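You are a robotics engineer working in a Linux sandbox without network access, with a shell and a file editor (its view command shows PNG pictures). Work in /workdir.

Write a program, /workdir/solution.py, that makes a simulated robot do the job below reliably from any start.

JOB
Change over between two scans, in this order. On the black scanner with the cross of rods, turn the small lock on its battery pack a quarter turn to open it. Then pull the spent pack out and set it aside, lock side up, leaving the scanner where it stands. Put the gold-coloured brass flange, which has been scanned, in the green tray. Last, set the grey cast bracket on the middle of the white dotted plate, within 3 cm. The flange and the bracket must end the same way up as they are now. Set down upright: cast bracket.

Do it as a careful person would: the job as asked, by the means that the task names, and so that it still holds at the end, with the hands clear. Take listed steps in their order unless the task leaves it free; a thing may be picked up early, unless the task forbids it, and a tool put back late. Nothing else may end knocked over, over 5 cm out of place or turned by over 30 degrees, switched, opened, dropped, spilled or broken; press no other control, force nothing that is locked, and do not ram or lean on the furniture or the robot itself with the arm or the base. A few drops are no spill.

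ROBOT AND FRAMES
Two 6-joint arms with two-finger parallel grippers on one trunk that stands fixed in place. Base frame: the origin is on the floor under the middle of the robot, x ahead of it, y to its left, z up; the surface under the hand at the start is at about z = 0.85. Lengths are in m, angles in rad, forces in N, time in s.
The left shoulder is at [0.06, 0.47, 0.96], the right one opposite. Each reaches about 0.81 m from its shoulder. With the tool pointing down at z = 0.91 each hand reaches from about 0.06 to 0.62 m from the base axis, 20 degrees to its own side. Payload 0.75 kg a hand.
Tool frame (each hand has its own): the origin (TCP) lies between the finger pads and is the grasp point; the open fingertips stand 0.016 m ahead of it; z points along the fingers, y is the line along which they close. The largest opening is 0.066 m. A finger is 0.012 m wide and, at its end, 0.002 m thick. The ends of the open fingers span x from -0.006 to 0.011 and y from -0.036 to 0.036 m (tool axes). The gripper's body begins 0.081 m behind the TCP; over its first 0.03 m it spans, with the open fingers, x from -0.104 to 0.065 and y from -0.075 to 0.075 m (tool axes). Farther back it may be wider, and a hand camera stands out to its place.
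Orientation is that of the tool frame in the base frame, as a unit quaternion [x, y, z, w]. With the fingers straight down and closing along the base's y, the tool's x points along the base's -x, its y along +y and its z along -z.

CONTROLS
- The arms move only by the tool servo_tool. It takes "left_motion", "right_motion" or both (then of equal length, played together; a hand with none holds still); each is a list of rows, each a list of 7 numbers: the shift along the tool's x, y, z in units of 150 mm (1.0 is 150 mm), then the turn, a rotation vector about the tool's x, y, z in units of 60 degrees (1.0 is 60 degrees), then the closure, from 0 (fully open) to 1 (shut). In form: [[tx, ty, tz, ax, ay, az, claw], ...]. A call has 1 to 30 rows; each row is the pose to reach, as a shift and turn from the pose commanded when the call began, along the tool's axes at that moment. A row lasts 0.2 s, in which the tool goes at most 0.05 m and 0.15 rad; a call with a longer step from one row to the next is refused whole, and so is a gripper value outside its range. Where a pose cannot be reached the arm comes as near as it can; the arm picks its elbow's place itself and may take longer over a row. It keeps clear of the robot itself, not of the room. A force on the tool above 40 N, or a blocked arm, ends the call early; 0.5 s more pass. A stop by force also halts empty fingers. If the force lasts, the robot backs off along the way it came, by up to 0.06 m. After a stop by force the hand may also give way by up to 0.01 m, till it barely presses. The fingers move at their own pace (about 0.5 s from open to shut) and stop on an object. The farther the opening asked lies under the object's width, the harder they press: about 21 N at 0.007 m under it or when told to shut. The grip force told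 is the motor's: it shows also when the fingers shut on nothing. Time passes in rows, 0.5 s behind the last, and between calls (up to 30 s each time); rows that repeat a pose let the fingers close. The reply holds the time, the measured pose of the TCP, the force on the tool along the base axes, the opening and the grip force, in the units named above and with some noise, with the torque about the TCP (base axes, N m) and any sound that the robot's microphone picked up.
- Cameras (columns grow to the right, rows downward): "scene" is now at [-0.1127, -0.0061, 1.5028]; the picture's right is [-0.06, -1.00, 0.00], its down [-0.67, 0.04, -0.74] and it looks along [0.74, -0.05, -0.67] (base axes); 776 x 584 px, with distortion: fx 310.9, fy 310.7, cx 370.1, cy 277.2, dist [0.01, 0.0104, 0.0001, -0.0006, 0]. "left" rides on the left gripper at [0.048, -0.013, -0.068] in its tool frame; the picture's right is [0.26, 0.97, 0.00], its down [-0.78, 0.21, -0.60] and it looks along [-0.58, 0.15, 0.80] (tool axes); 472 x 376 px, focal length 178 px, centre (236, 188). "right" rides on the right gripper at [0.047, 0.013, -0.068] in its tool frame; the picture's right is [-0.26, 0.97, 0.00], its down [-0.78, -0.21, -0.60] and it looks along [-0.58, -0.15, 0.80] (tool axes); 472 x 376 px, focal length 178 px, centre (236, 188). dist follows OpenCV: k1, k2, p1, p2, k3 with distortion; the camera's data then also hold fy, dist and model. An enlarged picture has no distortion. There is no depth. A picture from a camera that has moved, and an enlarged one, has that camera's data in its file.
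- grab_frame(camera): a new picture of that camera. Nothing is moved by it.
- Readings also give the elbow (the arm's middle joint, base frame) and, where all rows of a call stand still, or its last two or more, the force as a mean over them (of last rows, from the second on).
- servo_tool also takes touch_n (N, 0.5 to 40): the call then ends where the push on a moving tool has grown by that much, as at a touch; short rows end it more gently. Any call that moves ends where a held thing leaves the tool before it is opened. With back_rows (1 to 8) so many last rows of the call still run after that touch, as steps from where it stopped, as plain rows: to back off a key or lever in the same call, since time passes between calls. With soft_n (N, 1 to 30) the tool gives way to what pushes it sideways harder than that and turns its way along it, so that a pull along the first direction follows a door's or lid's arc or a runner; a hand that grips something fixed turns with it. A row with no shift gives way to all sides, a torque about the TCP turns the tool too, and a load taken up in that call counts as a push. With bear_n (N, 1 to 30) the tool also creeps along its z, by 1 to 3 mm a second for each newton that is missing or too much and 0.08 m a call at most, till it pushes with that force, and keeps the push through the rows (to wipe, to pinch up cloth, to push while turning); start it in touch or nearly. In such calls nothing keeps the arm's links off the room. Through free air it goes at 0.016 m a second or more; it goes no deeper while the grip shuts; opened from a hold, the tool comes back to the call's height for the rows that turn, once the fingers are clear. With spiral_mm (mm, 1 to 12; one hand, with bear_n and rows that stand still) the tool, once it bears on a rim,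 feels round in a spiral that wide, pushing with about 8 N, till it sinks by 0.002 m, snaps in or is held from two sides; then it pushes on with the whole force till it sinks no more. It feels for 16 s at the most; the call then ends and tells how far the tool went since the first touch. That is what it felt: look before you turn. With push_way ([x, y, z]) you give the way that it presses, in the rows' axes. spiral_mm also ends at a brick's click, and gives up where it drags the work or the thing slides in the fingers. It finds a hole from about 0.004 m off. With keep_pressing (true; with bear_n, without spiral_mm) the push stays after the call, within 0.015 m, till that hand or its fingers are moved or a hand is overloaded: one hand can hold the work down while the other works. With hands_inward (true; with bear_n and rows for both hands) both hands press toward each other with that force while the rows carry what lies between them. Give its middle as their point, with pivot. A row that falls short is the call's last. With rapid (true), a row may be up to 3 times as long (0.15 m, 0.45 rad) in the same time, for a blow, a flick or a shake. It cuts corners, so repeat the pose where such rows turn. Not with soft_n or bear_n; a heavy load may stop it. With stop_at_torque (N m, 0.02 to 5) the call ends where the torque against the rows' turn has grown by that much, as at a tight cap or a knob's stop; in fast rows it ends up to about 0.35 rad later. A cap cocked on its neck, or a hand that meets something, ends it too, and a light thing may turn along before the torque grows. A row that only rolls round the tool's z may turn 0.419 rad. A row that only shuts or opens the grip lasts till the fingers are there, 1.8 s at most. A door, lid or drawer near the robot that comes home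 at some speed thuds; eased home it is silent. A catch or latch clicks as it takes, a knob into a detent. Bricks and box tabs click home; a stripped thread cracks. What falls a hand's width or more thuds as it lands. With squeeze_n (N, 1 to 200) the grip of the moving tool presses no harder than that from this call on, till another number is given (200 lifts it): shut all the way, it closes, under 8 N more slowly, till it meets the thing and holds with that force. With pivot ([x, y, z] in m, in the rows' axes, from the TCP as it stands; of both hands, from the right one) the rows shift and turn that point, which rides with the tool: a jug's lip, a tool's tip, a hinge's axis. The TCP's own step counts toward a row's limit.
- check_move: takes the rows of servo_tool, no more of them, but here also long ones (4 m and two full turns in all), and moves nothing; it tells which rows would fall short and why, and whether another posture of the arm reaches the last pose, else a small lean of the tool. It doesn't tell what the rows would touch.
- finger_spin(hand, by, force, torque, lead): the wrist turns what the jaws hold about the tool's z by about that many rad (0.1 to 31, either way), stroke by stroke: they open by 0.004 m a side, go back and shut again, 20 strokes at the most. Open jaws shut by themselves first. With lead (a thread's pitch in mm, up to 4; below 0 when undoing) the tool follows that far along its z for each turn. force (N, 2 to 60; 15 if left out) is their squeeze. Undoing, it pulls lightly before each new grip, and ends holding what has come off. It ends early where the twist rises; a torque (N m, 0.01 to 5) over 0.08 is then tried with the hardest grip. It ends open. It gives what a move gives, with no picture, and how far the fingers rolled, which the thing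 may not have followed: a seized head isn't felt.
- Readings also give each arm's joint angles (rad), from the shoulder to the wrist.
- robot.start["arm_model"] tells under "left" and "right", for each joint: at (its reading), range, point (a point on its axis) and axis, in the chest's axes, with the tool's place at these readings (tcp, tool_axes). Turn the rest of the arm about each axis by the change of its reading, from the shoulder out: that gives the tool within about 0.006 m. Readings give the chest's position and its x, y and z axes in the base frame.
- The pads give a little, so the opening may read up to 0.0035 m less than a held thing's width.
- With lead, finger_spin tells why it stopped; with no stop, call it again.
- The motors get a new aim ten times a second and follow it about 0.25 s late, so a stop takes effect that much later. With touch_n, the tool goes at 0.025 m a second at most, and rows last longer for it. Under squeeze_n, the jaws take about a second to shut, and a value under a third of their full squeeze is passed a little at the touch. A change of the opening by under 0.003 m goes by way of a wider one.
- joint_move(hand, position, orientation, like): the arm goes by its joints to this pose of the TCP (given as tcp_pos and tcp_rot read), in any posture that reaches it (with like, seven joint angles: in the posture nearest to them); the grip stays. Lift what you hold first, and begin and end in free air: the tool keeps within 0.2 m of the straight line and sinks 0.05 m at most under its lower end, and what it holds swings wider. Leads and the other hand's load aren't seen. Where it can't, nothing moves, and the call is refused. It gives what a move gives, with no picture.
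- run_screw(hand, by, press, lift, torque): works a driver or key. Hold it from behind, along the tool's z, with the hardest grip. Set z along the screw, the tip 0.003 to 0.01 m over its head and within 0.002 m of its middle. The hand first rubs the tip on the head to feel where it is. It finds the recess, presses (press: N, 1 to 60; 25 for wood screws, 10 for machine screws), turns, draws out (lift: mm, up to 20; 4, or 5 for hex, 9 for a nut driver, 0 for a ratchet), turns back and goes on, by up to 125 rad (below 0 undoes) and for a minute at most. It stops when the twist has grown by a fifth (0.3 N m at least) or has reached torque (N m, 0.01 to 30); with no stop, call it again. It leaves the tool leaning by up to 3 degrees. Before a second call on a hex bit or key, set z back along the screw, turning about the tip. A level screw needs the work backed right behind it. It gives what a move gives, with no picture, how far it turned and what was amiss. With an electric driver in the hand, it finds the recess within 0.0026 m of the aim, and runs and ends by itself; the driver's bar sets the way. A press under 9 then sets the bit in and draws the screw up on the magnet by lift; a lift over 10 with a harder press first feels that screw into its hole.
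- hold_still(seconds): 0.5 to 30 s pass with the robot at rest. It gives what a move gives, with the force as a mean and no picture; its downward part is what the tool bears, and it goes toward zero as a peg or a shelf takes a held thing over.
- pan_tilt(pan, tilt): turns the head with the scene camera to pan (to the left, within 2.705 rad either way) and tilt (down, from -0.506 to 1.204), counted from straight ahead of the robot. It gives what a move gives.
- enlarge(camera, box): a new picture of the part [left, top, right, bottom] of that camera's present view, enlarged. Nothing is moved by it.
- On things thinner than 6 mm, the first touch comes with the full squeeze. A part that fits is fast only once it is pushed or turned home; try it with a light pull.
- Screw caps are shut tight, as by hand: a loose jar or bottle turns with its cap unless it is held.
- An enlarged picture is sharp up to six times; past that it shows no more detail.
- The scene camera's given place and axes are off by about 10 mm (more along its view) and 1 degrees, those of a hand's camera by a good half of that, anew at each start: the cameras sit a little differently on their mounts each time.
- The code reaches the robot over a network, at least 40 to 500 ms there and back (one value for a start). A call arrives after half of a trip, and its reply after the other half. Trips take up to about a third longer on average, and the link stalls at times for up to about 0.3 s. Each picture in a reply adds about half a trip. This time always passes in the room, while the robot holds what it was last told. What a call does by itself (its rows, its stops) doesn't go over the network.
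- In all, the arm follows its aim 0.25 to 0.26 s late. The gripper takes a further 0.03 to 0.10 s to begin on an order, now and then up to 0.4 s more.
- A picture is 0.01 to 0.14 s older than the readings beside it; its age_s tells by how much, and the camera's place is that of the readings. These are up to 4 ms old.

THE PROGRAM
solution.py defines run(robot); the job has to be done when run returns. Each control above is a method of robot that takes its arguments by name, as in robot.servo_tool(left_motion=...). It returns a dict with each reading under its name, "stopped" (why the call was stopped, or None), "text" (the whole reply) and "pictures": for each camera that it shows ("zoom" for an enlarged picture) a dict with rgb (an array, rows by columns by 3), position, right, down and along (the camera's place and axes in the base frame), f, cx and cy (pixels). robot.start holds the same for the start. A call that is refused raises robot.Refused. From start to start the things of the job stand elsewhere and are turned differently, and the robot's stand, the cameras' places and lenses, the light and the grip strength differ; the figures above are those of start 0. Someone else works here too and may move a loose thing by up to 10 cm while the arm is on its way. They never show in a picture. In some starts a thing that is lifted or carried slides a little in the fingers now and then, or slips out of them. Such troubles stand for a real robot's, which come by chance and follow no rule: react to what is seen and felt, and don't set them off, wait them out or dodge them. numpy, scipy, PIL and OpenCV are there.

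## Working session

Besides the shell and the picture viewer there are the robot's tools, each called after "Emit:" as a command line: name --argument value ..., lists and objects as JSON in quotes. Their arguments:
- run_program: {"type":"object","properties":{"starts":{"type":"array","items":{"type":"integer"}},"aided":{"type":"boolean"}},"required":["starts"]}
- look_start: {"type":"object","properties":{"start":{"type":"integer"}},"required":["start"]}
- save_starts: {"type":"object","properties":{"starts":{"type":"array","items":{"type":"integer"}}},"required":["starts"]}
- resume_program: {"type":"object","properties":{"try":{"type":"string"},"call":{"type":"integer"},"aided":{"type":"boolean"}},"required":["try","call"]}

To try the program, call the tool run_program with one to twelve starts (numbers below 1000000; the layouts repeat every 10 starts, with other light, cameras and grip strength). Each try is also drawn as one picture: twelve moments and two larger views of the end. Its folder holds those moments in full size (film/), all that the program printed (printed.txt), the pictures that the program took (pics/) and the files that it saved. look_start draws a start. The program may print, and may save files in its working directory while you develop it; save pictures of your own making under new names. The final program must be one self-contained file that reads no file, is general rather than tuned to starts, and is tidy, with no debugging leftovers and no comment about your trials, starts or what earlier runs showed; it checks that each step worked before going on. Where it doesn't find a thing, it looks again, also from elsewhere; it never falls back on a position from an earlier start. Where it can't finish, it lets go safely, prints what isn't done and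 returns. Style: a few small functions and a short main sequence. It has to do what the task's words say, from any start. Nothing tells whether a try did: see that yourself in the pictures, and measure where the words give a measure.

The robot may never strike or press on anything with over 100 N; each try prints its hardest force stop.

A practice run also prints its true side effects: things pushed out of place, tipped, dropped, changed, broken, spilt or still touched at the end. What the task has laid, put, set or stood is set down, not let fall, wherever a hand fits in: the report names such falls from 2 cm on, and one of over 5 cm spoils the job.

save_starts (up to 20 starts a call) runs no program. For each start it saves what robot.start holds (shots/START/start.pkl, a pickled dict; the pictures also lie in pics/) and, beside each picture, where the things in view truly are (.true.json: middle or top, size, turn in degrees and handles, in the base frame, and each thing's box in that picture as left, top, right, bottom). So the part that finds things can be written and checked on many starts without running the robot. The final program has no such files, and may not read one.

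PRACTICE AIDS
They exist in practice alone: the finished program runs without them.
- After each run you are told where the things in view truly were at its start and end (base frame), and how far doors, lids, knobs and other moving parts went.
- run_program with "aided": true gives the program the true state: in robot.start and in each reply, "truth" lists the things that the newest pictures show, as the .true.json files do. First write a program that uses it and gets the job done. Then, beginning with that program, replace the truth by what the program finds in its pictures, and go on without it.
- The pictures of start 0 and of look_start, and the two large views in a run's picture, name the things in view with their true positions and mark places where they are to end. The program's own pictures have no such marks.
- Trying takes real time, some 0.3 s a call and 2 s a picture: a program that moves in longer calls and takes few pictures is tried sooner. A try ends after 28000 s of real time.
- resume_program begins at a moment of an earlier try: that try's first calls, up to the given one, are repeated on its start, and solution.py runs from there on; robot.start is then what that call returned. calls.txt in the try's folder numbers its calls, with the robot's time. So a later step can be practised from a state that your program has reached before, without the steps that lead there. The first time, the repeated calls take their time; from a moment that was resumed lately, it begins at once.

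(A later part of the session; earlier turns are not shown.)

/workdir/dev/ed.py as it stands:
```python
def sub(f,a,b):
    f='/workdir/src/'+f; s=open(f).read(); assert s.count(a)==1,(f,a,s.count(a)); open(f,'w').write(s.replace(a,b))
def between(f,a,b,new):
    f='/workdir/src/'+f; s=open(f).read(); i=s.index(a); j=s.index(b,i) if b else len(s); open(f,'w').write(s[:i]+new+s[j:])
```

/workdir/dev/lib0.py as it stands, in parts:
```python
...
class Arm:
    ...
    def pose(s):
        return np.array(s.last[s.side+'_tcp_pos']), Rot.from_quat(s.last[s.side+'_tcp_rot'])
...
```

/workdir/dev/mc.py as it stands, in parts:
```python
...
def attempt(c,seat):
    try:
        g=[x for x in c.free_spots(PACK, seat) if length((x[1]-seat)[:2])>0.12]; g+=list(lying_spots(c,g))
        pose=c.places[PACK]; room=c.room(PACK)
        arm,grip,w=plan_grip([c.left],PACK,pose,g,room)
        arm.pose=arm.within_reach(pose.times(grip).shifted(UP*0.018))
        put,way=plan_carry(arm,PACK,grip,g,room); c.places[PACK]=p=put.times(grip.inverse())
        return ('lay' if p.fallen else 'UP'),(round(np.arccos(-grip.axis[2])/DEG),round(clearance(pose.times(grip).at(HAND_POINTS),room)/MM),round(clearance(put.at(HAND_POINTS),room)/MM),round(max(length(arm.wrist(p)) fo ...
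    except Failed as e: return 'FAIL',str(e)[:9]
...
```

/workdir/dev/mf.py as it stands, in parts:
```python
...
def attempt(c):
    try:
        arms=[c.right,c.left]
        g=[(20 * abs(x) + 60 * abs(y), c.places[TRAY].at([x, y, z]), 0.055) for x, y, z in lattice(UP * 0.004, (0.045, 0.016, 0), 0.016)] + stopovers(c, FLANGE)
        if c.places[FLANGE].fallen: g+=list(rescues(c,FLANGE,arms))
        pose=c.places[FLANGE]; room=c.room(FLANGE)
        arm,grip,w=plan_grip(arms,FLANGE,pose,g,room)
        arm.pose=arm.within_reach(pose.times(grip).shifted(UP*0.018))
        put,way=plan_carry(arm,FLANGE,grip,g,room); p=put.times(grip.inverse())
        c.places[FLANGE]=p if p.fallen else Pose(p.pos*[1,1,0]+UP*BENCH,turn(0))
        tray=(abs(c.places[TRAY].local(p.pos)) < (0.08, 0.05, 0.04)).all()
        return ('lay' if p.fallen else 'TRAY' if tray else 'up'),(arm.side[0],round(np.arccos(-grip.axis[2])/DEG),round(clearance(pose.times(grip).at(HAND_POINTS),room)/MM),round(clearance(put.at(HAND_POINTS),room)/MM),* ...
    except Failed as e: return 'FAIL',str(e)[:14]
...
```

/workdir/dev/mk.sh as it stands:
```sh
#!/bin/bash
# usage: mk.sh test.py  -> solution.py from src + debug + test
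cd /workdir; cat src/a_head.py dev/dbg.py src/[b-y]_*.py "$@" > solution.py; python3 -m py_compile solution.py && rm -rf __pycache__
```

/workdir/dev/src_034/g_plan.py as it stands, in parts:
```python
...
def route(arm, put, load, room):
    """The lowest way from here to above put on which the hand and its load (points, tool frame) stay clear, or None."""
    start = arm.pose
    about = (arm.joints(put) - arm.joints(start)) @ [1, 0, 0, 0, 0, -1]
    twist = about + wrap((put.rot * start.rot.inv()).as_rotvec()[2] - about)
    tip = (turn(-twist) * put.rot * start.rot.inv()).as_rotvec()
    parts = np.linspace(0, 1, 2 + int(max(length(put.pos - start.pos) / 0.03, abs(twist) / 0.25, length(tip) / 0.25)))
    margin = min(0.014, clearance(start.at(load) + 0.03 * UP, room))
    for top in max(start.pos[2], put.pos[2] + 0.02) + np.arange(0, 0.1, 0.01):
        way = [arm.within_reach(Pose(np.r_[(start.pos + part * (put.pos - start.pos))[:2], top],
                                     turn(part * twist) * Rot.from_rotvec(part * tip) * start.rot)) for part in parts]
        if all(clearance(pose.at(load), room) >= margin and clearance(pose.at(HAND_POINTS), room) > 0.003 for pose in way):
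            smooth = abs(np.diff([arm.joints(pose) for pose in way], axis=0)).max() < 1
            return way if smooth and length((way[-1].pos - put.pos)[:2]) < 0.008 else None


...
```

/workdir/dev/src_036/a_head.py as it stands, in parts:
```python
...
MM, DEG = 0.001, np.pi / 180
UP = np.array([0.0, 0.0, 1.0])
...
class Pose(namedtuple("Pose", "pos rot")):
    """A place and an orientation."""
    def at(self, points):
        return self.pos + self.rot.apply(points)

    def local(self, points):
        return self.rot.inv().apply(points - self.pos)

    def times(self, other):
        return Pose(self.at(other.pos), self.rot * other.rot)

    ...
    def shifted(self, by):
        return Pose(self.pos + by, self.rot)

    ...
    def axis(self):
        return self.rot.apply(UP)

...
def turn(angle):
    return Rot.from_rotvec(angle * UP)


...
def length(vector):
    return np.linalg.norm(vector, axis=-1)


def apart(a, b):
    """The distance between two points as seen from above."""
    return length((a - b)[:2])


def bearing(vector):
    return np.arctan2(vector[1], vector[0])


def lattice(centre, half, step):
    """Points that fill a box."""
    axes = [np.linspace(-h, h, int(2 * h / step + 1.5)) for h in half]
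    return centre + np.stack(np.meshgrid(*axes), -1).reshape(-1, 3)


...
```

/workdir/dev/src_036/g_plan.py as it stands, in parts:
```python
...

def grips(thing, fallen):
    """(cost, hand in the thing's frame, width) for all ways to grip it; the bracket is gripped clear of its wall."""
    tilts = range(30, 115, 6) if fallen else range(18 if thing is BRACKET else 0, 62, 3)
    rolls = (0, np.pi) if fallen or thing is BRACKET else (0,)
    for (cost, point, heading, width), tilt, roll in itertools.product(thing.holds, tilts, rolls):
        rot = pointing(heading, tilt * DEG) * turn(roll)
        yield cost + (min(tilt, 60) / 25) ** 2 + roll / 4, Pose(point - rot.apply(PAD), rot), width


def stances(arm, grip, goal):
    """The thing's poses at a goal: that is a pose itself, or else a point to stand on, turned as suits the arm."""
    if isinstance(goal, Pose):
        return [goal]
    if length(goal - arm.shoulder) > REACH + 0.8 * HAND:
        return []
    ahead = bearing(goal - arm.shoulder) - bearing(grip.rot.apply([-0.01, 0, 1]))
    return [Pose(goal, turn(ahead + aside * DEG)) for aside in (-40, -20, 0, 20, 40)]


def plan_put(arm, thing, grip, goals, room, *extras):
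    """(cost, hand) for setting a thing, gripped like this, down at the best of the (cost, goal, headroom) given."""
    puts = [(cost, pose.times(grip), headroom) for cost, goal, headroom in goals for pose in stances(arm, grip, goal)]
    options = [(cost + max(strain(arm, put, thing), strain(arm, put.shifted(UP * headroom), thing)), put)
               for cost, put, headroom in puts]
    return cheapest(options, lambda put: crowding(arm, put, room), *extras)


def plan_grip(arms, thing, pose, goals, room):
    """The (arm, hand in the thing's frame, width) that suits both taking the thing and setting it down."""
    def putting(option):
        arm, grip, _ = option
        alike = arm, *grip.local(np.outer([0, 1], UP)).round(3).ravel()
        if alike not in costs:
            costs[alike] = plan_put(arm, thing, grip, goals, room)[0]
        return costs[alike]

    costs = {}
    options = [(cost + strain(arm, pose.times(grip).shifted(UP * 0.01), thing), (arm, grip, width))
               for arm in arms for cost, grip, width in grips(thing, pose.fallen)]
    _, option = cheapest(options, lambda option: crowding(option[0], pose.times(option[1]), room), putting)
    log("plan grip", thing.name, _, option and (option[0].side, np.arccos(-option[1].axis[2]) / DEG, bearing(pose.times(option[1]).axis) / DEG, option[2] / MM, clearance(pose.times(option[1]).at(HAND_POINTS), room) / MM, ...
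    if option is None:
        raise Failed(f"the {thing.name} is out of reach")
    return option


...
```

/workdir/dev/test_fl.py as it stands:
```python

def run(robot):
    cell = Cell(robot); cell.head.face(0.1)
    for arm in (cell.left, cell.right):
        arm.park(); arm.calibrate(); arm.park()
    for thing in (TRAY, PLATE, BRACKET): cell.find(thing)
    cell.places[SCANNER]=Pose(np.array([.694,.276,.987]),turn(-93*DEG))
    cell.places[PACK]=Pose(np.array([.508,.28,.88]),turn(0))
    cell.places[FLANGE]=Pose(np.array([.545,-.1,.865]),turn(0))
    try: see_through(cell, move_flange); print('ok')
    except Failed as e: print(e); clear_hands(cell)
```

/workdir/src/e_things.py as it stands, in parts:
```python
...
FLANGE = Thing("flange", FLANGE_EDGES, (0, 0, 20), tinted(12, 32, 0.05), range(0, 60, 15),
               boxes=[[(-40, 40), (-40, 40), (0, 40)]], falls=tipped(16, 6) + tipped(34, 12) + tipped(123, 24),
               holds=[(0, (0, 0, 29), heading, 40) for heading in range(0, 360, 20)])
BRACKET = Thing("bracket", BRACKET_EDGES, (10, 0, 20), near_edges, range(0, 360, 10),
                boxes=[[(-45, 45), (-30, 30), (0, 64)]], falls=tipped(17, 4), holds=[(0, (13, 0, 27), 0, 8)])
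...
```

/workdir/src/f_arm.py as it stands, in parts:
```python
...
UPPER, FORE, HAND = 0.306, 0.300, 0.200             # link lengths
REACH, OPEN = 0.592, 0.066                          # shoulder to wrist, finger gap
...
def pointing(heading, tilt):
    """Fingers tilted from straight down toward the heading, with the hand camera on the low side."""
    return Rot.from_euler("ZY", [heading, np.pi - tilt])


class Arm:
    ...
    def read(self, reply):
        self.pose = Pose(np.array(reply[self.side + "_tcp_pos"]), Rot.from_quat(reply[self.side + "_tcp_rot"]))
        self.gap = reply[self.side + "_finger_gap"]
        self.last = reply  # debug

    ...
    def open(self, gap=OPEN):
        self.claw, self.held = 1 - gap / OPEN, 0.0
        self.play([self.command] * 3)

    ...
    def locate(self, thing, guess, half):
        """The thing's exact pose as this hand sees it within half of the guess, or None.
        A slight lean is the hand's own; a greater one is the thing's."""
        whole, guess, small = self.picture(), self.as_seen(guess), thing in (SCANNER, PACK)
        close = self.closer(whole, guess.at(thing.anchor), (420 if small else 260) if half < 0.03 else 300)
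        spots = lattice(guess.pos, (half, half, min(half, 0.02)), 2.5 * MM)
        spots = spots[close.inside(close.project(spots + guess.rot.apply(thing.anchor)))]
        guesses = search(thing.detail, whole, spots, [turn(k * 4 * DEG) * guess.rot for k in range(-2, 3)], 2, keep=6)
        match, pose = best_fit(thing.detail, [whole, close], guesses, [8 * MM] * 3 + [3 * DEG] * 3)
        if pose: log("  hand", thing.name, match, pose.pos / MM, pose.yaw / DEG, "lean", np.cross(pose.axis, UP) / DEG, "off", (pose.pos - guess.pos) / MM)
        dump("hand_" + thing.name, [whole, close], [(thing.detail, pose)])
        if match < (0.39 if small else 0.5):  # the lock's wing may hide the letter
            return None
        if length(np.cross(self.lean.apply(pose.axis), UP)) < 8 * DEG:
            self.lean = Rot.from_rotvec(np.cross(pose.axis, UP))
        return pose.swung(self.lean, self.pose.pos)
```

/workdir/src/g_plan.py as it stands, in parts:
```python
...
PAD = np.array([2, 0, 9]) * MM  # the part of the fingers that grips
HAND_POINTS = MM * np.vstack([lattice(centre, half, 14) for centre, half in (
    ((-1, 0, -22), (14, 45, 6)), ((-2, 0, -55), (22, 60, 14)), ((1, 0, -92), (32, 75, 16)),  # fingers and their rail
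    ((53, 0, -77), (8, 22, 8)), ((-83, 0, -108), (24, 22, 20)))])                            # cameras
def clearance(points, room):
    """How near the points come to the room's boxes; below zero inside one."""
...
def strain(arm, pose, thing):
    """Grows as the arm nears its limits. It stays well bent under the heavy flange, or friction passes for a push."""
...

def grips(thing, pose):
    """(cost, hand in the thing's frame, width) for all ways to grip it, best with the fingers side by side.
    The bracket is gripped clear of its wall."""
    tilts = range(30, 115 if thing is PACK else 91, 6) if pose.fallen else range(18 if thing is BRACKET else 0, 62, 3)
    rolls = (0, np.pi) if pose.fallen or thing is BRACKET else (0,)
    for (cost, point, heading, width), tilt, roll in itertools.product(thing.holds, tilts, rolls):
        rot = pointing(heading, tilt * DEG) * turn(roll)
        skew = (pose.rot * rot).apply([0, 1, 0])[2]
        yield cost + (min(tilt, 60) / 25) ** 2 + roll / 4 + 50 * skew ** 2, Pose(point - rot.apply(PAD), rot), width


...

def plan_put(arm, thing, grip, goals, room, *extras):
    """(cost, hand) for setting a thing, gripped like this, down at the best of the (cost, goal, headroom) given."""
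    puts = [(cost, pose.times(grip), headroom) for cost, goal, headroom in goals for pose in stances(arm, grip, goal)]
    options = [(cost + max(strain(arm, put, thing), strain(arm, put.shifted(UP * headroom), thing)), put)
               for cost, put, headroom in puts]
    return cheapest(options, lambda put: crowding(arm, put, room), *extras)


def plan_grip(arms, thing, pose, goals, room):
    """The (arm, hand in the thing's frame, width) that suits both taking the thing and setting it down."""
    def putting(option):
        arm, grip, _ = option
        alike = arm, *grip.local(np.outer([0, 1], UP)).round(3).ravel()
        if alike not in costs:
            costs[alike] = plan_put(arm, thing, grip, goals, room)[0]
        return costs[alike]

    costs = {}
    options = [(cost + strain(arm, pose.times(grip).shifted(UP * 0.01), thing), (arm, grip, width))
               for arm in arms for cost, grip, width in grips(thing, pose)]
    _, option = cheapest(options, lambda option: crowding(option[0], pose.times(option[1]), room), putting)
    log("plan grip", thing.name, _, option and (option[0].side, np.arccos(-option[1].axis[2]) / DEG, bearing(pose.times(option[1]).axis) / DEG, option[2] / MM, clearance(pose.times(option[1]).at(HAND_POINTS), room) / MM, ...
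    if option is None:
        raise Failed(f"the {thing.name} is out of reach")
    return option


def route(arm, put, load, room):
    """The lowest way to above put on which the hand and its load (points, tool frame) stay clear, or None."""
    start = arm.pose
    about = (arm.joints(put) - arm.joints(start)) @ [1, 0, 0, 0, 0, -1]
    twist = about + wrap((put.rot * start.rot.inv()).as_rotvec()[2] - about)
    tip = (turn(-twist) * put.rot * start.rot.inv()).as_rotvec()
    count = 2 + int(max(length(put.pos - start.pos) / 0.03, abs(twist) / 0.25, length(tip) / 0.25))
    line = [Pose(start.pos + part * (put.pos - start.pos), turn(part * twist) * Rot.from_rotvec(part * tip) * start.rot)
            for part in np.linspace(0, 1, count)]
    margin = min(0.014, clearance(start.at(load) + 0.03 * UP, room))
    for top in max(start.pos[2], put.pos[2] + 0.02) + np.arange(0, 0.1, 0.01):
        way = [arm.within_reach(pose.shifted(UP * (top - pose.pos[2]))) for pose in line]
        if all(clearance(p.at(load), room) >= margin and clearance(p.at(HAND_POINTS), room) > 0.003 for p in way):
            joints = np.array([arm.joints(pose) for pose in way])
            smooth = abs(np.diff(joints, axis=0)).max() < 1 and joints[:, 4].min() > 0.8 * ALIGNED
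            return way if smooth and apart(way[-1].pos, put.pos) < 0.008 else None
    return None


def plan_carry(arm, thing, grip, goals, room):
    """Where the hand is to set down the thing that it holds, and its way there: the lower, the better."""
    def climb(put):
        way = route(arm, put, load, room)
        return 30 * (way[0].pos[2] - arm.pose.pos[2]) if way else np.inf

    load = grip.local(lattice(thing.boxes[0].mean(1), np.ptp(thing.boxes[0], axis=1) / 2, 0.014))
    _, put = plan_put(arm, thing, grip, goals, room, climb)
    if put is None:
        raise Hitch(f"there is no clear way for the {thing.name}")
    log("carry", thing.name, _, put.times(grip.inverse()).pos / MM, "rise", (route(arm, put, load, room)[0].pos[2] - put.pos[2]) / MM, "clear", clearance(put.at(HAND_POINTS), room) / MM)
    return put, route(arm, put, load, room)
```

View /workdir/pics/m.png

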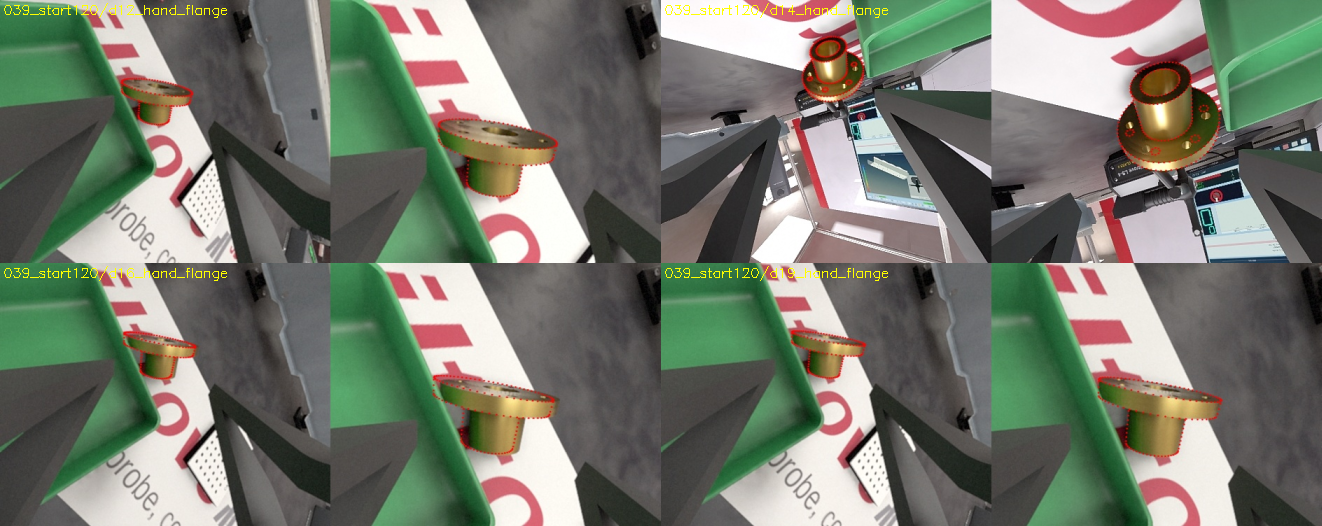

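```bash
cd /workdir && cat > /tmp/e.py <<'EOF'
exec(open('/workdir/dev/ed.py').read())
sub('g_plan.py','''    """The (arm, hand in the thing's frame, width) that suits both taking the thing and setting it down."""''',
'''    """The (arm, hand in the thing's frame, width) that suits both taking the thing and setting it down.
    An arm that is already there is preferred."""''')
sub('g_plan.py','''    costs = {}
    options = [(cost + strain(arm, pose.times(grip).shifted(UP * 0.01), thing), (arm, grip, width))
''','''    costs, away = {}, {arm: 10 * (length(arm.pose.pos - pose.pos) > 0.2) for arm in arms}
    options = [(cost + away[arm] + strain(arm, pose.times(grip).shifted(UP * 0.01), thing), (arm, grip, width))
''')
EOF
python3 /tmp/e.py; dev/mk.sh dev/test_fl.py
```

```text
(no output)
```

Emit:
resume_program --try "036_start120" --call 126

```text
start 120: the program ran to its end; ended at 608 s after 179 calls; force stops 10, the hardest at 43 N; side effects: flange spare tipped; brass flange was let fall 4 cm into its place; picture: runs/040_start120/film.png
truly, at the start (base frame, m): scanner battery lock middle [0.692, 0.276, 0.992], turned to 0.0 degrees (shut 0.0, open 90.0); laser scanner middle [0.652, 0.279, 0.939], turned -94.0 degrees; brass flange middle [0.54, -0.09, 0.886], turned 0.0 degrees; pass tray top [0.395, 0.114, 0.854], turned 167.0 degrees; cast bracket middle [0.376, -0.219, 0.882], turned 174.0 degrees; calibration plate middle [0.54, -0.09, 0.858], turned 0.0 degrees; parts tray middle [0.395, 0.114, 0.872], turned 167.0 degrees; scan button middle [0.622, -0.6, 0.904], slid to -0.0 (shut 0.0, open 0.003); battery pack middle [0.703, 0.275, 0.971], turned -94.0 degrees; clear button middle [0.622, -0.645, 0.904], slid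 to -0.0 (shut 0.0, open 0.003)
truly, at the end (base frame, m): scanner battery lock middle [0.508, 0.298, 0.885], turned to 90.0 degrees (shut 0.0, open 90.0); laser scanner middle [0.655, 0.282, 0.939], turned -101.0 degrees; brass flange middle [0.542, 0.083, 0.878], turned -88.0 degrees; pass tray top [0.387, 0.15, 0.854], turned 178.0 degrees; cast bracket middle [0.376, -0.219, 0.882], turned 174.0 degrees; calibration plate middle [0.54, -0.09, 0.858], turned 0.0 degrees; parts tray middle [0.387, 0.15, 0.872], turned 178.0 degrees
truly, parts that move: scanner battery lock turns from 0 (shut) to 90 (open) degrees: 0 at the start, 0 to 90 on the way, 90 at the end; scan button slides from 0 (shut) to 3 (open) mm: -0 at the start, -0 to -0 on the way, -0 at the end; clear button slides from 0 (shut) to 3 (open) mm: -0 at the start, -0 to -0 on the way, -0 at the end; print button slides from 0 (shut) to 3 (open) mm: -0 at the start, -0 to -0 on the way, -0 at the end; mode dial turns from -55 (shut) to 55 (open) degrees: -55 at the start, -55 to -55 on the way, -55 at the end; light button slides from 0 (shut) to 3 (open) mm: -0 at the start, -0 to -0 on the way, -0 at the end
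the hand camera doesn't find the flange
```

```bash
cd /workdir && grep -v -e '-> d' -e settle -e lowered runs/040_start120/log.txt | cut -c1-170 | sed -n 13,90p
```

```text
  head flange 0.66 [528.1 119.3 892.7] -45.26 tilt 121.53
  head flange 0.39 [510.4  80.4 886.4] 42.82 tilt 119.21
plan grip flange 40.29 ['left', 84.0, 16.83, 40.0, 0.5, 521.55]
  head flange 0.21 [527.8 119.5 893.3] -73.86 tilt 122.3
  hand flange 0.73 [521.3 103.4 885.4] -66.65 lean [-46.5  20.    0. ] off [ -6.4 -15.9  -7.6]
plan grip flange 34.32 ['left', 84.0, 17.78, 40.0, -1.35, 536.84]
STOP stopped in row 2 (left hand): the force on the tool passed its limit at 40 N (the readings [5.4, -7.6, 3.6] 65.8 [497.3  69.5 921.3] 0.95
  hand flange 0.69 [524.9 102.9 884.7] -72.85 lean [-44.1  23.9   0. ] off [ 3.6 -0.5 -0.7]
STOP stopped in row 3 (left hand): the force on the tool passed its limit at 40 N (the readings [-9.7, 16.1, -0.9] 66.0 [499.3  72.7 922.1] 0.97
STOP stopped in row 6 (left hand): the force on the tool passed its limit at 41 N (the readings [-4.8, 6.2, 1.0] 65.6 [504.6  72.5 921.5] 0.98
STOP stopped in row 6 (left hand): the force on the tool passed its limit at 40 N (the readings [-8.3, 12.6, -0.4] 66.0 [506.2  74.  921.6] 0.98
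SLIPPED or held up the left arm is held up
  head tray 0.26 [378.5 143.  852.9] 171.17 tilt 0.89
  head tray 0.61 [394.6 144.4 856.3] 175.74 tilt 0.36
  head flange 0.23 [521.2 101.5 888.4] -71.72 tilt 117.07
  head flange 0.67 [557.4  82.6 896.2] -138.35 tilt 123.77
  head flange 0.68 [557.7  82.6 895.9] 170.94 tilt 123.76
  head flange 0.67 [557.4  82.6 896.2] 138.35 tilt 123.77
plan grip flange 31.12 ['left', 72.0, -1.31, 40.0, -1.89, 497.55]
  head flange 0.31 [560.5  81.1 896. ] 174.1 tilt 129.29
  hand flange 0.69 [548.7  67.1 888.3] 173.95 lean [-17.2  46.1   0. ] off [ -8.9 -15.5  -7.6]
plan grip flange 21.2 ['left', 72.0, 2.78, 40.0, -0.79, 519.73]
  hand flange 0.71 [548.6  70.5 886.4] 175.57 lean [-17.3  46.    0. ] off [-0.1  3.5 -1.9]
STOP stopped in row 3 (left hand): the force on the tool passed its limit at 40 N (the readings [-3.2, 4.3, 0.8] 66.0 [515.5  59.  902.6] 1.08
STOP stopped in row 4 (left hand): the force on the tool passed its limit at 40 N (the readings [-3.3, 5.8, -0.3] 66.0 [515.   60.5 902.9] 1.09
STOP stopped in row 8 (left hand): the force on the tool passed its limit at 40 N (the readings [-1.4, 3.3, -1.5] 66.0 [515.8  60.8 903.1] 1.09
STOP stopped in row 8 (left hand): the force on the tool passed its limit at 40 N (the readings [-2.1, 5.7, -0.5] 66.0 [516.3  61.5 902.7] 1.09
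SLIPPED or held up the left arm is held up
  head tray 0.36 [389.3 147.9 857.5] 177.36 tilt 2.01
  head tray 0.62 [388.2 151.8 856.2] -2.91 tilt 0.53
  head flange 0.19 [547.8  69.4 886.7] 174.13 tilt 120.55
  head flange 0.54 [542.6 119.6 890.3] -137.91 tilt 123.22
  head flange 0.53 [543.3 120.  890. ] -69.75 tilt 123.73
  head flange 0.53 [537.1 118.7 895.1] -95.55 tilt 122.95
  head flange 0.55 [537.1 118.6 894.9] -60.24 tilt 122.64
  head flange 0.56 [537.  118.5 895.1] -95.64 tilt 122.72
  head flange 0.55 [537.7 118.7 894.3] -137.41 tilt 122.61
plan grip flange 37.66 ['left', 84.0, 21.51, 40.0, 0.35, 541.14]
  head flange 0.19 [536.6 118.8 895.4] -95.01 tilt 122.26
  hand flange 0.71 [531.9 105.3 887.6] -89.08 lean [-43.3  24.5   0. ] off [ -5.1 -13.2  -7.5]
plan grip flange 38.64 ['left', 78.0, 8.61, 40.0, -1.97, 499.88]
STOP stopped in row 2 (left hand): the force on the tool passed its limit at 43 N (the readings [-3.0, 2.1, -0.1] 65.2 [503.5  79.2 925.2] 1.21
STOP stopped in row 4 (left hand): the force on the tool passed its limit at 40 N (the readings [-2.5, 3.0, 0.4] 64.6 [503.1  79.9 925.3] 1.22
  hand flange 0.22 [523.6 108.4 886.7] -85.88 lean [-44.7  22.2   0. ] off [-8.3  3.1 -0.9]
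  head flange 0.3 [530.9 104.7 886.4] -87.63 tilt 118.12
  head flange 0.28 [557.8  92.2 854.8] 41.05 tilt 3.81
  head flange 0.73 [560.   70.8 899.6] -138.77 tilt 123.94
plan grip flange 28.15 ['left', 78.0, -18.53, 40.0, 3.23, 485.35]
  head flange 0.54 [559.8  71.1 899.5] -139.85 tilt 124.19
  hand flange 0.55 [556.4  57.6 895.8] -131.46 lean [-5.4 47.6  0. ] off [ -3.4 -13.5  -3.7]
  head mount [-0.4  0.9 -0. ]
plan grip flange 20.55 ['left', 78.0, -11.93, 40.0, -0.25, 504.1]
  hand flange 0.32 [550.7  50.5 891.5] -140.29 lean [ 3.5 47.9 -0. ] off [-5.7 -7.1 -4.4]
  head flange 0.36 [556.2  60.5 895.3] -131.15 tilt 121.68
  head flange 0.69 [556.5  77.  892.1] 168.95 tilt 123.21
  head flange 0.69 [555.9  77.  892.7] -140.75 tilt 123.2
  head flange 0.71 [556.2  77.  892.4] -105.24 tilt 123.17
plan grip flange 34.56 ['left', 78.0, -9.19, 40.0, -0.66, 493.05]
  head flange 0.33 [554.4  76.9 894. ] -104.77 tilt 122.73
  hand flange 0.48 [550.9  78.1 891.7] -97.02 lean [-21.5  43.8   0. ] off [-5.3  1.1 -0.7]
  head flange 0.69 [555.4  76.9 893.2] -105.44 tilt 123.24
plan grip flange 34.73 ['left', 78.0, -9.34, 40.0, -0.78, 492.16]
  head flange 0.31 [551.   76.9 896.3] -104.89 tilt 123.96
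  hand flange 0.49 [550.6  78.  891.3] -96.03 lean [-21.5  43.8   0. ] off [-4.8  1.1 -1.9]
  head flange 0.71 [555.3  76.9 893.2] -105.28 tilt 123.25
plan grip flange 34.72 ['left', 78.0, -9.15, 40.0, -0.87, 492.64]
  head flange 0.32 [552.6  76.  895.4] -106.02 tilt 124.89
  hand flange 0.49 [550.6  78.2 891.4] -95.9 lean [-21.5  43.8   0. ] off [-4.7  1.2 -1.9]
  head flange 0.7 [555.3  77.  893.3] -105.54 tilt 123.26
```

```bash
cd /workdir && cat > /tmp/e.py <<'EOF'
exec(open('/workdir/dev/ed.py').read())
between('g_plan.py',"def grips(","def plan_put",'''def grips(thing, fallen):
    """(cost, hand in the thing's frame, width) for all ways to grip it.
    The bracket is gripped clear of its wall, a fallen flange by its rim."""
    tilts = range(30, 115, 6) if fallen else range(18 if thing is BRACKET else 0, 62, 3)
    holds, rolls = thing.holds, (0, np.pi) if fallen or thing is BRACKET else (0,)
    if fallen and thing is FLANGE:
        holds = [(0, turn(heading).apply([-0.031, 0, 0.005]), heading, 0.0095) for _, _, heading, _ in holds]
        tilts, rolls = (90,), (np.pi / 2, -np.pi / 2)
    for (cost, point, heading, width), tilt, roll in itertools.product(holds, tilts, rolls):
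        rot = pointing(heading, tilt * DEG) * turn(roll)
        yield cost + (min(tilt, 60) / 25) ** 2 + abs(roll) / 4, Pose(point - rot.apply(PAD), rot), width


def stances(arm, grip, goal):
    """The thing's poses at a goal: that is a pose itself, or else a point to stand on, turned as suits the arm.
    Held by its rim, it is set on its edge, from where it rocks upright."""
    if isinstance(goal, Pose):
        return [goal]
    if length(goal - arm.shoulder) > REACH + 0.8 * HAND:
        return []
    heading, by_rim = bearing(grip.rot.apply([-0.01, 0, 1])), abs(grip.rot.apply([0, 1, 0])[2]) > 0.9
    lean = Rot.from_euler("ZYZ", [bearing(goal - arm.shoulder), 48 * DEG * by_rim, -heading])
    return [Pose(goal + 0.03 * by_rim * UP, turn(aside * DEG) * lean) for aside in (-40, -20, 0, 20, 40)]


''')
sub('g_plan.py',"grips(thing, pose)]","grips(thing, pose.fallen)]")
sub('f_arm.py',"if match < (0.39 if small else 0.5):  # the lock's wing may hide the letter","if match < (0.39 if small or guess.fallen else 0.5):  # the lock's wing may hide the letter")
EOF
python3 /tmp/e.py; sed -i 's/round(np.arccos(-grip.axis\[2\])\/DEG)/round(np.arccos(-pose.times(grip).axis[2])\/DEG),round(max(length(arm.wrist(p)) for p in way)\/MM),round((way[0].pos[2]-arm.pose.pos[2])\/MM)/' dev/mf.py; timeout 280 python3 dev/mf.py 0 .52 .102 45; timeout 280 python3 dev/mf.py 4 .48 -.06 45
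```

```text
-116 TRAY ('l', 50, 515, 49, 7, 22, 39, 13) 1s
-71 up ('r', 65, 543, 51, -1, 45, 40, -1) TRAY ('r', 42, 539, 46, 40, 15, 34, 13) 2s
-26 FAIL the flange is  1s
19 up ('l', 65, 527, 44, -11, 21, 60, 13) TRAY ('l', 39, 552, 46, 6, 11, 42, 13) 2s
64 TRAY ('l', 38, 532, 41, 9, 22, 39, 13) 1s
109 TRAY ('l', 33, 565, 50, 16, 22, 39, 13) 1s
154 TRAY ('l', 33, 561, 60, 16, 22, 39, 13) 1s
199 up ('l', 38, 587, 60, 18, 21, 60, 13) TRAY ('l', 39, 552, 46, 6, 11, 42, 13) 2s
-116 up ('r', 33, 592, 40, 15, 25, 52, -5) TRAY ('r', 33, 535, 46, 18, 24, 37, -6) 2s
-71 TRAY ('r', 38, 544, 41, 30, 31, 37, -3) 1s
-26 up ('r', 50, 560, 32, 30, 29, 54, -7) TRAY ('r', 33, 537, 46, 25, 24, 37, -6) 2s
19 TRAY ('l', 65, 569, 55, 6, 23, 36, -7) 1s
64 TRAY ('l', 50, 573, 46, 4, 23, 36, -7) 1s
109 TRAY ('r', 50, 526, 36, 15, 21, 37, -4) 1s
154 up ('r', 38, 580, 60, 20, 25, 52, -7) TRAY ('r', 30, 533, 46, 20, 25, 37, -6) 2s
199 up ('r', 33, 592, 60, 17, 25, 52, -5) TRAY ('r', 33, 535, 46, 18, 24, 37, -6) 2s
```

```bash
cd /workdir && dev/mk.sh dev/test_fl.py
```

```text
(no output)
```

Emit:
resume_program --try "036_start120" --call 126

```text
start 120: the program ran to its end; ended at 510 s after 147 calls; force stops 6, the hardest at 49 N; side effects: tray pass was pushed out of place; picture: runs/041_start120/film.png
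truly, at the start (base frame, m): scanner battery lock middle [0.692, 0.276, 0.992], turned to 0.0 degrees (shut 0.0, open 90.0); laser scanner middle [0.652, 0.279, 0.939], turned -94.0 degrees; brass flange middle [0.54, -0.09, 0.886], turned 0.0 degrees; pass tray top [0.395, 0.114, 0.854], turned 167.0 degrees; cast bracket middle [0.376, -0.219, 0.882], turned 174.0 degrees; calibration plate middle [0.54, -0.09, 0.858], turned 0.0 degrees; parts tray middle [0.395, 0.114, 0.872], turned 167.0 degrees; scan button middle [0.622, -0.6, 0.904], slid to -0.0 (shut 0.0, open 0.003); battery pack middle [0.703, 0.275, 0.971], turned -94.0 degrees; clear button middle [0.622, -0.645, 0.904], slid to -0.0 (shut 0.0, open 0.003)
truly, at the end (base frame, m): scanner battery lock middle [0.508, 0.298, 0.885], turned to 90.0 degrees (shut 0.0, open 90.0); laser scanner middle [0.655, 0.282, 0.939], turned -101.0 degrees; brass flange middle [0.317, 0.142, 0.874], turned 28.0 degrees; pass tray top [0.31, 0.136, 0.854], turned 168.0 degrees; cast bracket middle [0.376, -0.219, 0.882], turned 174.0 degrees; calibration plate middle [0.54, -0.09, 0.858], turned 0.0 degrees; parts tray middle [0.31, 0.136, 0.872], turned 168.0 degrees
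truly, parts that move: scanner battery lock turns from 0 (shut) to 90 (open) degrees: 0 at the start, 0 to 90 on the way, 90 at the end; scan button slides from 0 (shut) to 3 (open) mm: -0 at the start, -0 to -0 on the way, -0 at the end; clear button slides from 0 (shut) to 3 (open) mm: -0 at the start, -0 to -0 on the way, -0 at the end; print button slides from 0 (shut) to 3 (open) mm: -0 at the start, -0 to -0 on the way, -0 at the end; mode dial turns from -55 (shut) to 55 (open) degrees: -55 at the start, -55 to -55 on the way, -55 at the end; light button slides from 0 (shut) to 3 (open) mm: -0 at the start, -0 to -0 on the way, -0 at the end; cell right door turns from 0 (shut) to 105 (open) degrees: 0 at the start, 0 to 0 on the way, 0 at the end
solution.py:809: RuntimeWarning: invalid value encountered in arccos
  log("plan grip", thing.name, _, option and (option[0].side, np.arccos(-option[1].axis[2]) / DEG, bearing(pose.times(option[1]).axis) / DEG, option[2] / MM, clearance(pose.times(option[1]).at(HAND_POINTS), room) / MM, length(option[0].wrist(pose.times(option[1]))) / MM))
ok
```

```bash
cd /workdir && grep -v -e '-> d' runs/041_start120/log.txt | cut -c1-170 | sed -n 13,70p
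```

```text
  head flange 0.66 [528.1 119.3 892.6] -45.26 tilt 121.52
  head flange 0.29 [520.5  84.9 888.2] 23.85 tilt 122.53
plan grip flange 19.15 ['left', 90.0, 11.52, 9.5, 15.27, 499.28]
  head flange 0.32 [528.2 119.1 891.8] -72.89 tilt 121.25
  hand flange 0.75 [522.3 103.4 888. ] -66.09 lean [-46.6  19.9   0. ] off [ -5.5 -15.8  -5. ]
plan grip flange 10.98 ['left', 90.0, 12.23, 9.5, 11.76, 513.86]
  settle [ 0.3 -0.4  0.5] [-0.2  0.2  0.4]
  hand flange 0.63 [520.4 106.2 886.8] -66.08 lean [-46.8  19.5   0. ] off [-1.9  2.7 -1.1]
  settle [ 0.4 -1.   2.1] [-0.1 -0.2 -0.1]
  settle [ 1.  -2.2  7.3] [-1.5 -1.  -0.6]
   gripped t 344.4 pos [492.4 100.6 910. ] F [-1.9, 0.9, 7.0] gap 8.8 32.9
   lifted t 346.4 pos [489.7 104.8 910.9] F [-3.4, 5.4, -5.2] gap 8.8 33.1
carry flange 2.35 [410.1 136.8 884. ] rise 30.0 clear 22.1
  settle [ 0.6  0.3 -0.5] [ 0.  -0.1  0.2]
  carried [1.  1.3 7.9]
  head tray 0.24 [381.1 141.3 845. ] 171.51 tilt 0.83
  head tray 0.51 [320.  143.6 854.9] 167.17 tilt 0.96
  head tray 0.44 [302.7 148.  853.7] 167.36 tilt 0.36
  head tray 0.38 [300.8 180.5 847.2] 77.22 tilt 0.79
carry flange 1.56 [540. 110. 880.] rise 61.91 clear 24.45
  settle [-1.3  0.6 -1.8] [ 0.6 -0.  -0.1]
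  carried [-1.9  1.5  3.5]
  head tray 0.59 [320.3 144.1 853.6] 167.29 tilt 0.59
  settle [ 0.5 -0.8  0.4] [ 0.  -0.1  0.3]
  lowered [ 1.6 -0.8 -9.7] [2.3, -0.4, 7.7]
  lowered [  1.7   0.  -10.9] [-9.7, 6.5, 11.3]
   opened t 381.5 pos [530.7 134.4 915.4] F [-1.7, -0.7, -1.0] gap 66.0 0.0
  hand flange 0.29 [537.9  97.1 893.5] 45.39 lean [-39.4 -17.9   0. ] off [ -2.1 -12.9  13.5]
  head flange 0.25 [541.2 110.6 878.9] 52.17 tilt 47.85
  head flange 0.74 [549.1 112.  858.7] 41.38 tilt 0.73
  head tray 0.59 [320.3 144.1 853.5] 167.29 tilt 0.59
  head flange 0.74 [548.9 111.9 858.9] 41.37 tilt 0.7
plan grip flange 13.89 ['left', 30.0, -18.63, 40.0, 26.92, 520.7]
  head flange 0.71 [549.2 112.  858.6] 41.27 tilt 0.66
  hand flange 0.67 [551.3  98.4 857.2] 45.63 lean [ 3.6  1.4 -0. ] off [  2.2 -13.5  -1.3]
  head mount [-0.2  0.4 -0. ]
plan grip flange 4.54 ['left', 30.0, -14.32, 40.0, 30.22, 527.08]
  settle [ 0.4 -0.   0.8] [0.1 0.3 0.2]
  hand flange 0.67 [549.1  99.  855.4] 45.24 lean [ 3.7  1.4 -0. ] off [-1.3 -1.7  0.1]
  settle [ 0.5 -0.2 -1.4] [-0.3 -0.1 -0. ]
  settle [-0.5  0.9  1.6] [-0.1 -0.1 -0.2]
   gripped t 417.5 pos [544.1 105.1 893.2] F [-8.1, 7.1, 3.9] gap 40.2 33.4
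   lifted t 419.4 pos [541.2 107.3 899.3] F [-4.1, 4.1, -12.0] gap 39.8 32.1
carry flange 2.53 [322.7 144.8 854. ] rise 60.0 clear 18.81
  settle [ 0.6 -0.4  1.5] [-0.1 -0.2 -0. ]
  carried [1.6 1.4 8.1]
  head tray 0.37 [320.4 142.  850.1] 167.61 tilt 1.19
  head tray 0.55 [318.7 138.3 851.3] 166.98 tilt 0.41
  head tray 0.43 [301.2 142.3 851.3] 167.08 tilt 0.07
  head tray 0.38 [300.5 175.2 842.6] 77.01 tilt 0.5
  settle [ 1.1 -0.2  0.9] [-0.4 -2.4  0.9]
  lowered [ 2.2 -2.6 -5.8] [1.0, 3.1, 20.7]
  lowered [  2.2  -3.5 -10. ] [-3.1, 6.1, 25.0]
  lowered [  2.   -2.7 -17.6] [-0.7, 0.6, 25.2]
  lowered [  2.1  -1.6 -21.9] [5.3, -3.2, 32.1]
STOP stopped in row 3 (left hand): the force on the tool passed its limit at 45 N (the readings [-2.7, 1.5, 2.4] 40.2 [327.  146.9 884.5] 1.9
STOP stopped in row 6 (left hand): the force on the tool passed its limit at 49 N (the readings [-1.6, -0.8, 0.7] 40.0 [327.3 146.6 884.5] 1.91
STOP stopped in row 6 (left hand): the force on the tool passed its limit at 49 N (the readings [-1.2, -0.1, 2.0] 40.0 [327.6 146.3 884.6] 1.91
```

```bash
cd /workdir && cat > /tmp/e.py <<'EOF'
exec(open('/workdir/dev/ed.py').read())
sub('g_plan.py','''    margin = min(0.014, clearance(start.at(load) + 0.03 * UP, room))
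''','''    at_first = clearance(start.at(load) + 0.03 * UP, room)
    margins = [min(0.014, at_first + apart(pose.pos, start.pos) / 3) for pose in line]
''')
sub('g_plan.py','''        if all(clearance(p.at(load), room) >= margin and clearance(p.at(HAND_POINTS), room) > 0.003 for p in way):
''','''        if all(clearance(pose.at(load), room) >= margin and clearance(pose.at(HAND_POINTS), room) > 0.003
               for pose, margin in zip(way, margins)):
''')
sub('g_plan.py',"    load = grip.local(lattice(thing.boxes[0].mean(1), np.ptp(thing.boxes[0], axis=1) / 2, 0.014))\n","    load = grip.local(thing.edges.points[::2])\n")
sub('g_plan.py',"np.arccos(-option[1].axis[2]) / DEG, bearing(pose","np.arccos(-pose.times(option[1]).axis[2].clip(-1, 1)) / DEG, bearing(pose")
EOF
python3 /tmp/e.py; timeout 200 python3 dev/mf.py 0 .52 .102 90; sed -i 's/; g+=list(lying_spots(c,g))/; g+=list(rescues(c,PACK,[c.left])) if c.places[PACK].fallen else []/' dev/mc.py; timeout 300 python3 dev/mc.py 0 .5 .24;  dev/mk.sh dev/test_fl.py
```

```text
-116 TRAY ('l', 50, 518, 59, 7, 22, 39, 13) 1s
-26 FAIL the flange is  1s
64 TRAY ('l', 38, 536, 51, 9, 22, 39, 13) 1s
154 TRAY ('l', 33, 557, 50, 16, 22, 39, 13) 1s
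0 0 lay (102, 19, 25, 491) UP (36, 16, 23, 566) 11s
45 1 lay (114, 18, 18, 497) UP (36, 22, 21, 581) 9s
90 0 UP (30, -2, 16, 562) 2s
135 1 lay (54, 28, 26, 445) UP (36, 22, 21, 581) 12s
180 0 lay (84, 17, 24, 530) UP (36, 16, 23, 566) 13s
225 1 lay (72, 19, 27, 579) UP (36, 18, 21, 592) 16s
270 0 UP (48, -3, 24, 592) 8s
315 1 lay (114, 21, 18, 497) UP (36, 22, 21, 581) 10s
```

Emit:
resume_program --try "036_start120" --call 126

```text
start 120: the program ran to its end; ended at 763 s after 239 calls; force stops 35, the hardest at 40 N; side effects: brass flange was let fall 4 cm into its place; picture: runs/042_start120/film.png
truly, at the start (base frame, m): scanner battery lock middle [0.692, 0.276, 0.992], turned to 0.0 degrees (shut 0.0, open 90.0); laser scanner middle [0.652, 0.279, 0.939], turned -94.0 degrees; brass flange middle [0.54, -0.09, 0.886], turned 0.0 degrees; pass tray top [0.395, 0.114, 0.854], turned 167.0 degrees; cast bracket middle [0.376, -0.219, 0.882], turned 174.0 degrees; calibration plate middle [0.54, -0.09, 0.858], turned 0.0 degrees; parts tray middle [0.395, 0.114, 0.872], turned 167.0 degrees; scan button middle [0.622, -0.6, 0.904], slid to -0.0 (shut 0.0, open 0.003); battery pack middle [0.703, 0.275, 0.971], turned -94.0 degrees; clear button middle [0.622, -0.645, 0.904], slid to -0.0 (shut 0.0, open 0.003)
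truly, at the end (base frame, m): scanner battery lock middle [0.508, 0.298, 0.885], turned to 90.0 degrees (shut 0.0, open 90.0); laser scanner middle [0.655, 0.282, 0.939], turned -101.0 degrees; brass flange middle [0.592, 0.084, 0.87], turned 149.0 degrees; pass tray top [0.372, 0.149, 0.854], turned 174.0 degrees; cast bracket middle [0.376, -0.219, 0.882], turned 174.0 degrees; calibration plate middle [0.54, -0.09, 0.858], turned 0.0 degrees; parts tray middle [0.372, 0.149, 0.872], turned 174.0 degrees
truly, parts that move: scanner battery lock turns from 0 (shut) to 90 (open) degrees: 0 at the start, 0 to 90 on the way, 90 at the end; scan button slides from 0 (shut) to 3 (open) mm: -0 at the start, -0 to -0 on the way, -0 at the end; clear button slides from 0 (shut) to 3 (open) mm: -0 at the start, -0 to -0 on the way, -0 at the end; print button slides from 0 (shut) to 3 (open) mm: -0 at the start, -0 to -0 on the way, -0 at the end; mode dial turns from -55 (shut) to 55 (open) degrees: -55 at the start, -55 to -55 on the way, -55 at the end; light button slides from 0 (shut) to 3 (open) mm: -0 at the start, -0 to -0 on the way, -0 at the end
the left arm is held up
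```

```bash
cd /workdir && grep -v -e '-> d' runs/042_start120/log.txt | cut -c1-170 | sed -n 15,70p
```

```text
plan grip flange 20.43 ['left', 50.99, 3.08, 9.5, 11.96, 464.85]
  head flange 0.37 [523.  118.7 896.7] -44.13 tilt 121.07
  hand flange 0.76 [520.  101.7 888. ] -39.55 lean [-46.7  20.6   0. ] off [ -7.9 -17.6  -4.8]
plan grip flange 14.35 ['left', 48.39, 3.27, 9.5, 8.46, 482.96]
  settle [-1.2  0.2 -2.3] [0.6 0.1 0.2]
  hand flange 0.65 [520.7 103.2 887.7] -39.27 lean [-46.8  20.9   0. ] off [ 0.6  1.6 -0.2]
  settle [ 1.1 -1.   2.2] [-0.3 -0.2 -0.3]
  settle [ 1.3 -1.9  9.6] [-0.7 -0.8 -0.2]
   gripped t 355.0 pos [492.5  97.2 911.2] F [-3.7, 4.2, 13.6] gap 8.8 33.3
   lifted t 356.9 pos [491.2  99.1 911.8] F [-2.3, 3.4, -1.9] gap 8.8 33.2
carry flange 5.17 [600. 110. 880.] rise 50.0 clear 16.12
  settle [-1.2 -1.6 -0.3] [-0.1  0.3  0.2]
  carried [ 0.9  2.6 -1.2]
  head tray 0.36 [374.6 142.6 855.7] 172.75 tilt 1.35
  head tray 0.58 [375.9 153.1 854.7] 173.82 tilt 0.45
  head tray 0.61 [376.1 152.8 855.4] -6.29 tilt 0.71
carry flange 3.33 [600. 110. 880.] rise 48.83 clear 17.06
  settle [-0.6 -0.6  1.2] [-0.4 -0.3  0. ]
  carried [0.2 0.9 3.2]
  head tray 0.6 [375.7 152.7 855.5] -6.23 tilt 0.5
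  settle [-0.9 -1.1 -0.9] [-0.2  0.1 -0.3]
  lowered [  3.3  -1.3 -10.7] [2.5, -3.6, 6.8]
  lowered [  2.8  -2.4 -12. ] [8.3, -8.0, 11.9]
   opened t 392.4 pos [578.7 120.6 914.8] F [-7.0, 5.6, -0.9] gap 65.6 0.1
  hand flange 0.37 [602.1 121.5 850.6] 70.82 lean [ -9.1 -43.6   0. ] off [  2.1  11.5 -29.4]
  head flange 0.27 [597.8 109.1 880.1] 69.91 tilt 49.1
  head flange 0.79 [620.7 112.3 861.7] 25.27 tilt 0.59
  head tray 0.57 [376.  152.9 854.8] -6.2 tilt 0.36
  head flange 0.8 [620.4 112.3 862. ] 25.22 tilt 0.59
plan grip flange 30.98 ['left', 57.0, 5.22, 40.0, 20.62, 539.83]
  head flange 0.3 [621.4 112.5 861.8] 25.39 tilt 1.99
  hand flange 0.74 [619.2  92.8 854.7] 26.41 lean [ 5.3  0.9 -0. ] off [ -1.1 -19.4  -7.3]
plan grip flange 18.99 ['left', 45.0, -13.52, 40.0, 4.7, 536.78]
  settle [ 1.2  1.8 -3. ] [ 0.3  0.1 -0. ]
  hand flange 0.71 [620.1  98.7 856.5] 27.7 lean [ 4.9  0.9 -0. ] off [1.5 1.9 3.2]
  settle [-1.2  0.6 -1.9] [-0.   0.3  0. ]
  settle [ 0.3 -0.3 -0.6] [ 0.3 -0.1  0.2]
   gripped t 435.4 pos [615.2 103.9 892.5] F [-7.1, 6.5, 3.7] gap 39.6 32.1
   lifted t 437.4 pos [613.5 104.4 896. ] F [-3.0, 3.0, -12.6] gap 38.8 30.0
carry flange 8.04 [424.5 149.2 854. ] rise 60.0 clear 7.63
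STOP [] [16.4, -14.0, -22.1] 38.8 [611.9 106.  913.4] 0.84
STOP stopped in row 3 (left hand): the force on the tool passed its limit at 40 N (the readings [-0.1, 1.6, -1.8] 38.8 [612.  106.  914.3] 0.84
STOP stopped in row 5 (left hand): the force on the tool passed its limit at 40 N (the readings [1.4, -0.1, -1.5] 38.8 [612.4 105.5 914.1] 0.84
SLIPPED or held up the left arm is held up
  lowered [ 0.5 -0.7 -9.2] [10.0, -9.5, -2.7]
  lowered [ 1.   0.1 -8.4] [-8.6, 7.5, -0.1]
   opened t 450.3 pos [615.7 104.6 924.9] F [22.1, -18.3, -2.3] gap 65.6 0.0
  head tray 0.56 [376.2 153.2 854.2] -6.18 tilt 0.36
  head flange 0.23 [620.2 103.8 857.3] 28.41 tilt 3.58
  head flange 0.79 [619.8 115.5 861.8] 25.22 tilt 0.59
plan grip flange 30.28 ['left', 54.0, 5.22, 40.0, 17.77, 542.11]
  head flange 0.36 [622.7 116.  859.7] 25.03 tilt 1.98
  hand flange 0.74 [618.6  97.2 854.5] 26.51 lean [ 5.2  1.3 -0. ] off [ -2.7 -10.1  -8. ]
plan grip flange 20.23 ['left', 45.0, -13.44, 40.0, 2.4, 533.51]
  settle [-0.9  0.7 -1.4] [0.3 0.5 0.2]
  hand flange 0.72 [619.4 102.  856.6] 27.56 lean [ 4.9  1.  -0. ] off [1.7 1.4 3. ]
```

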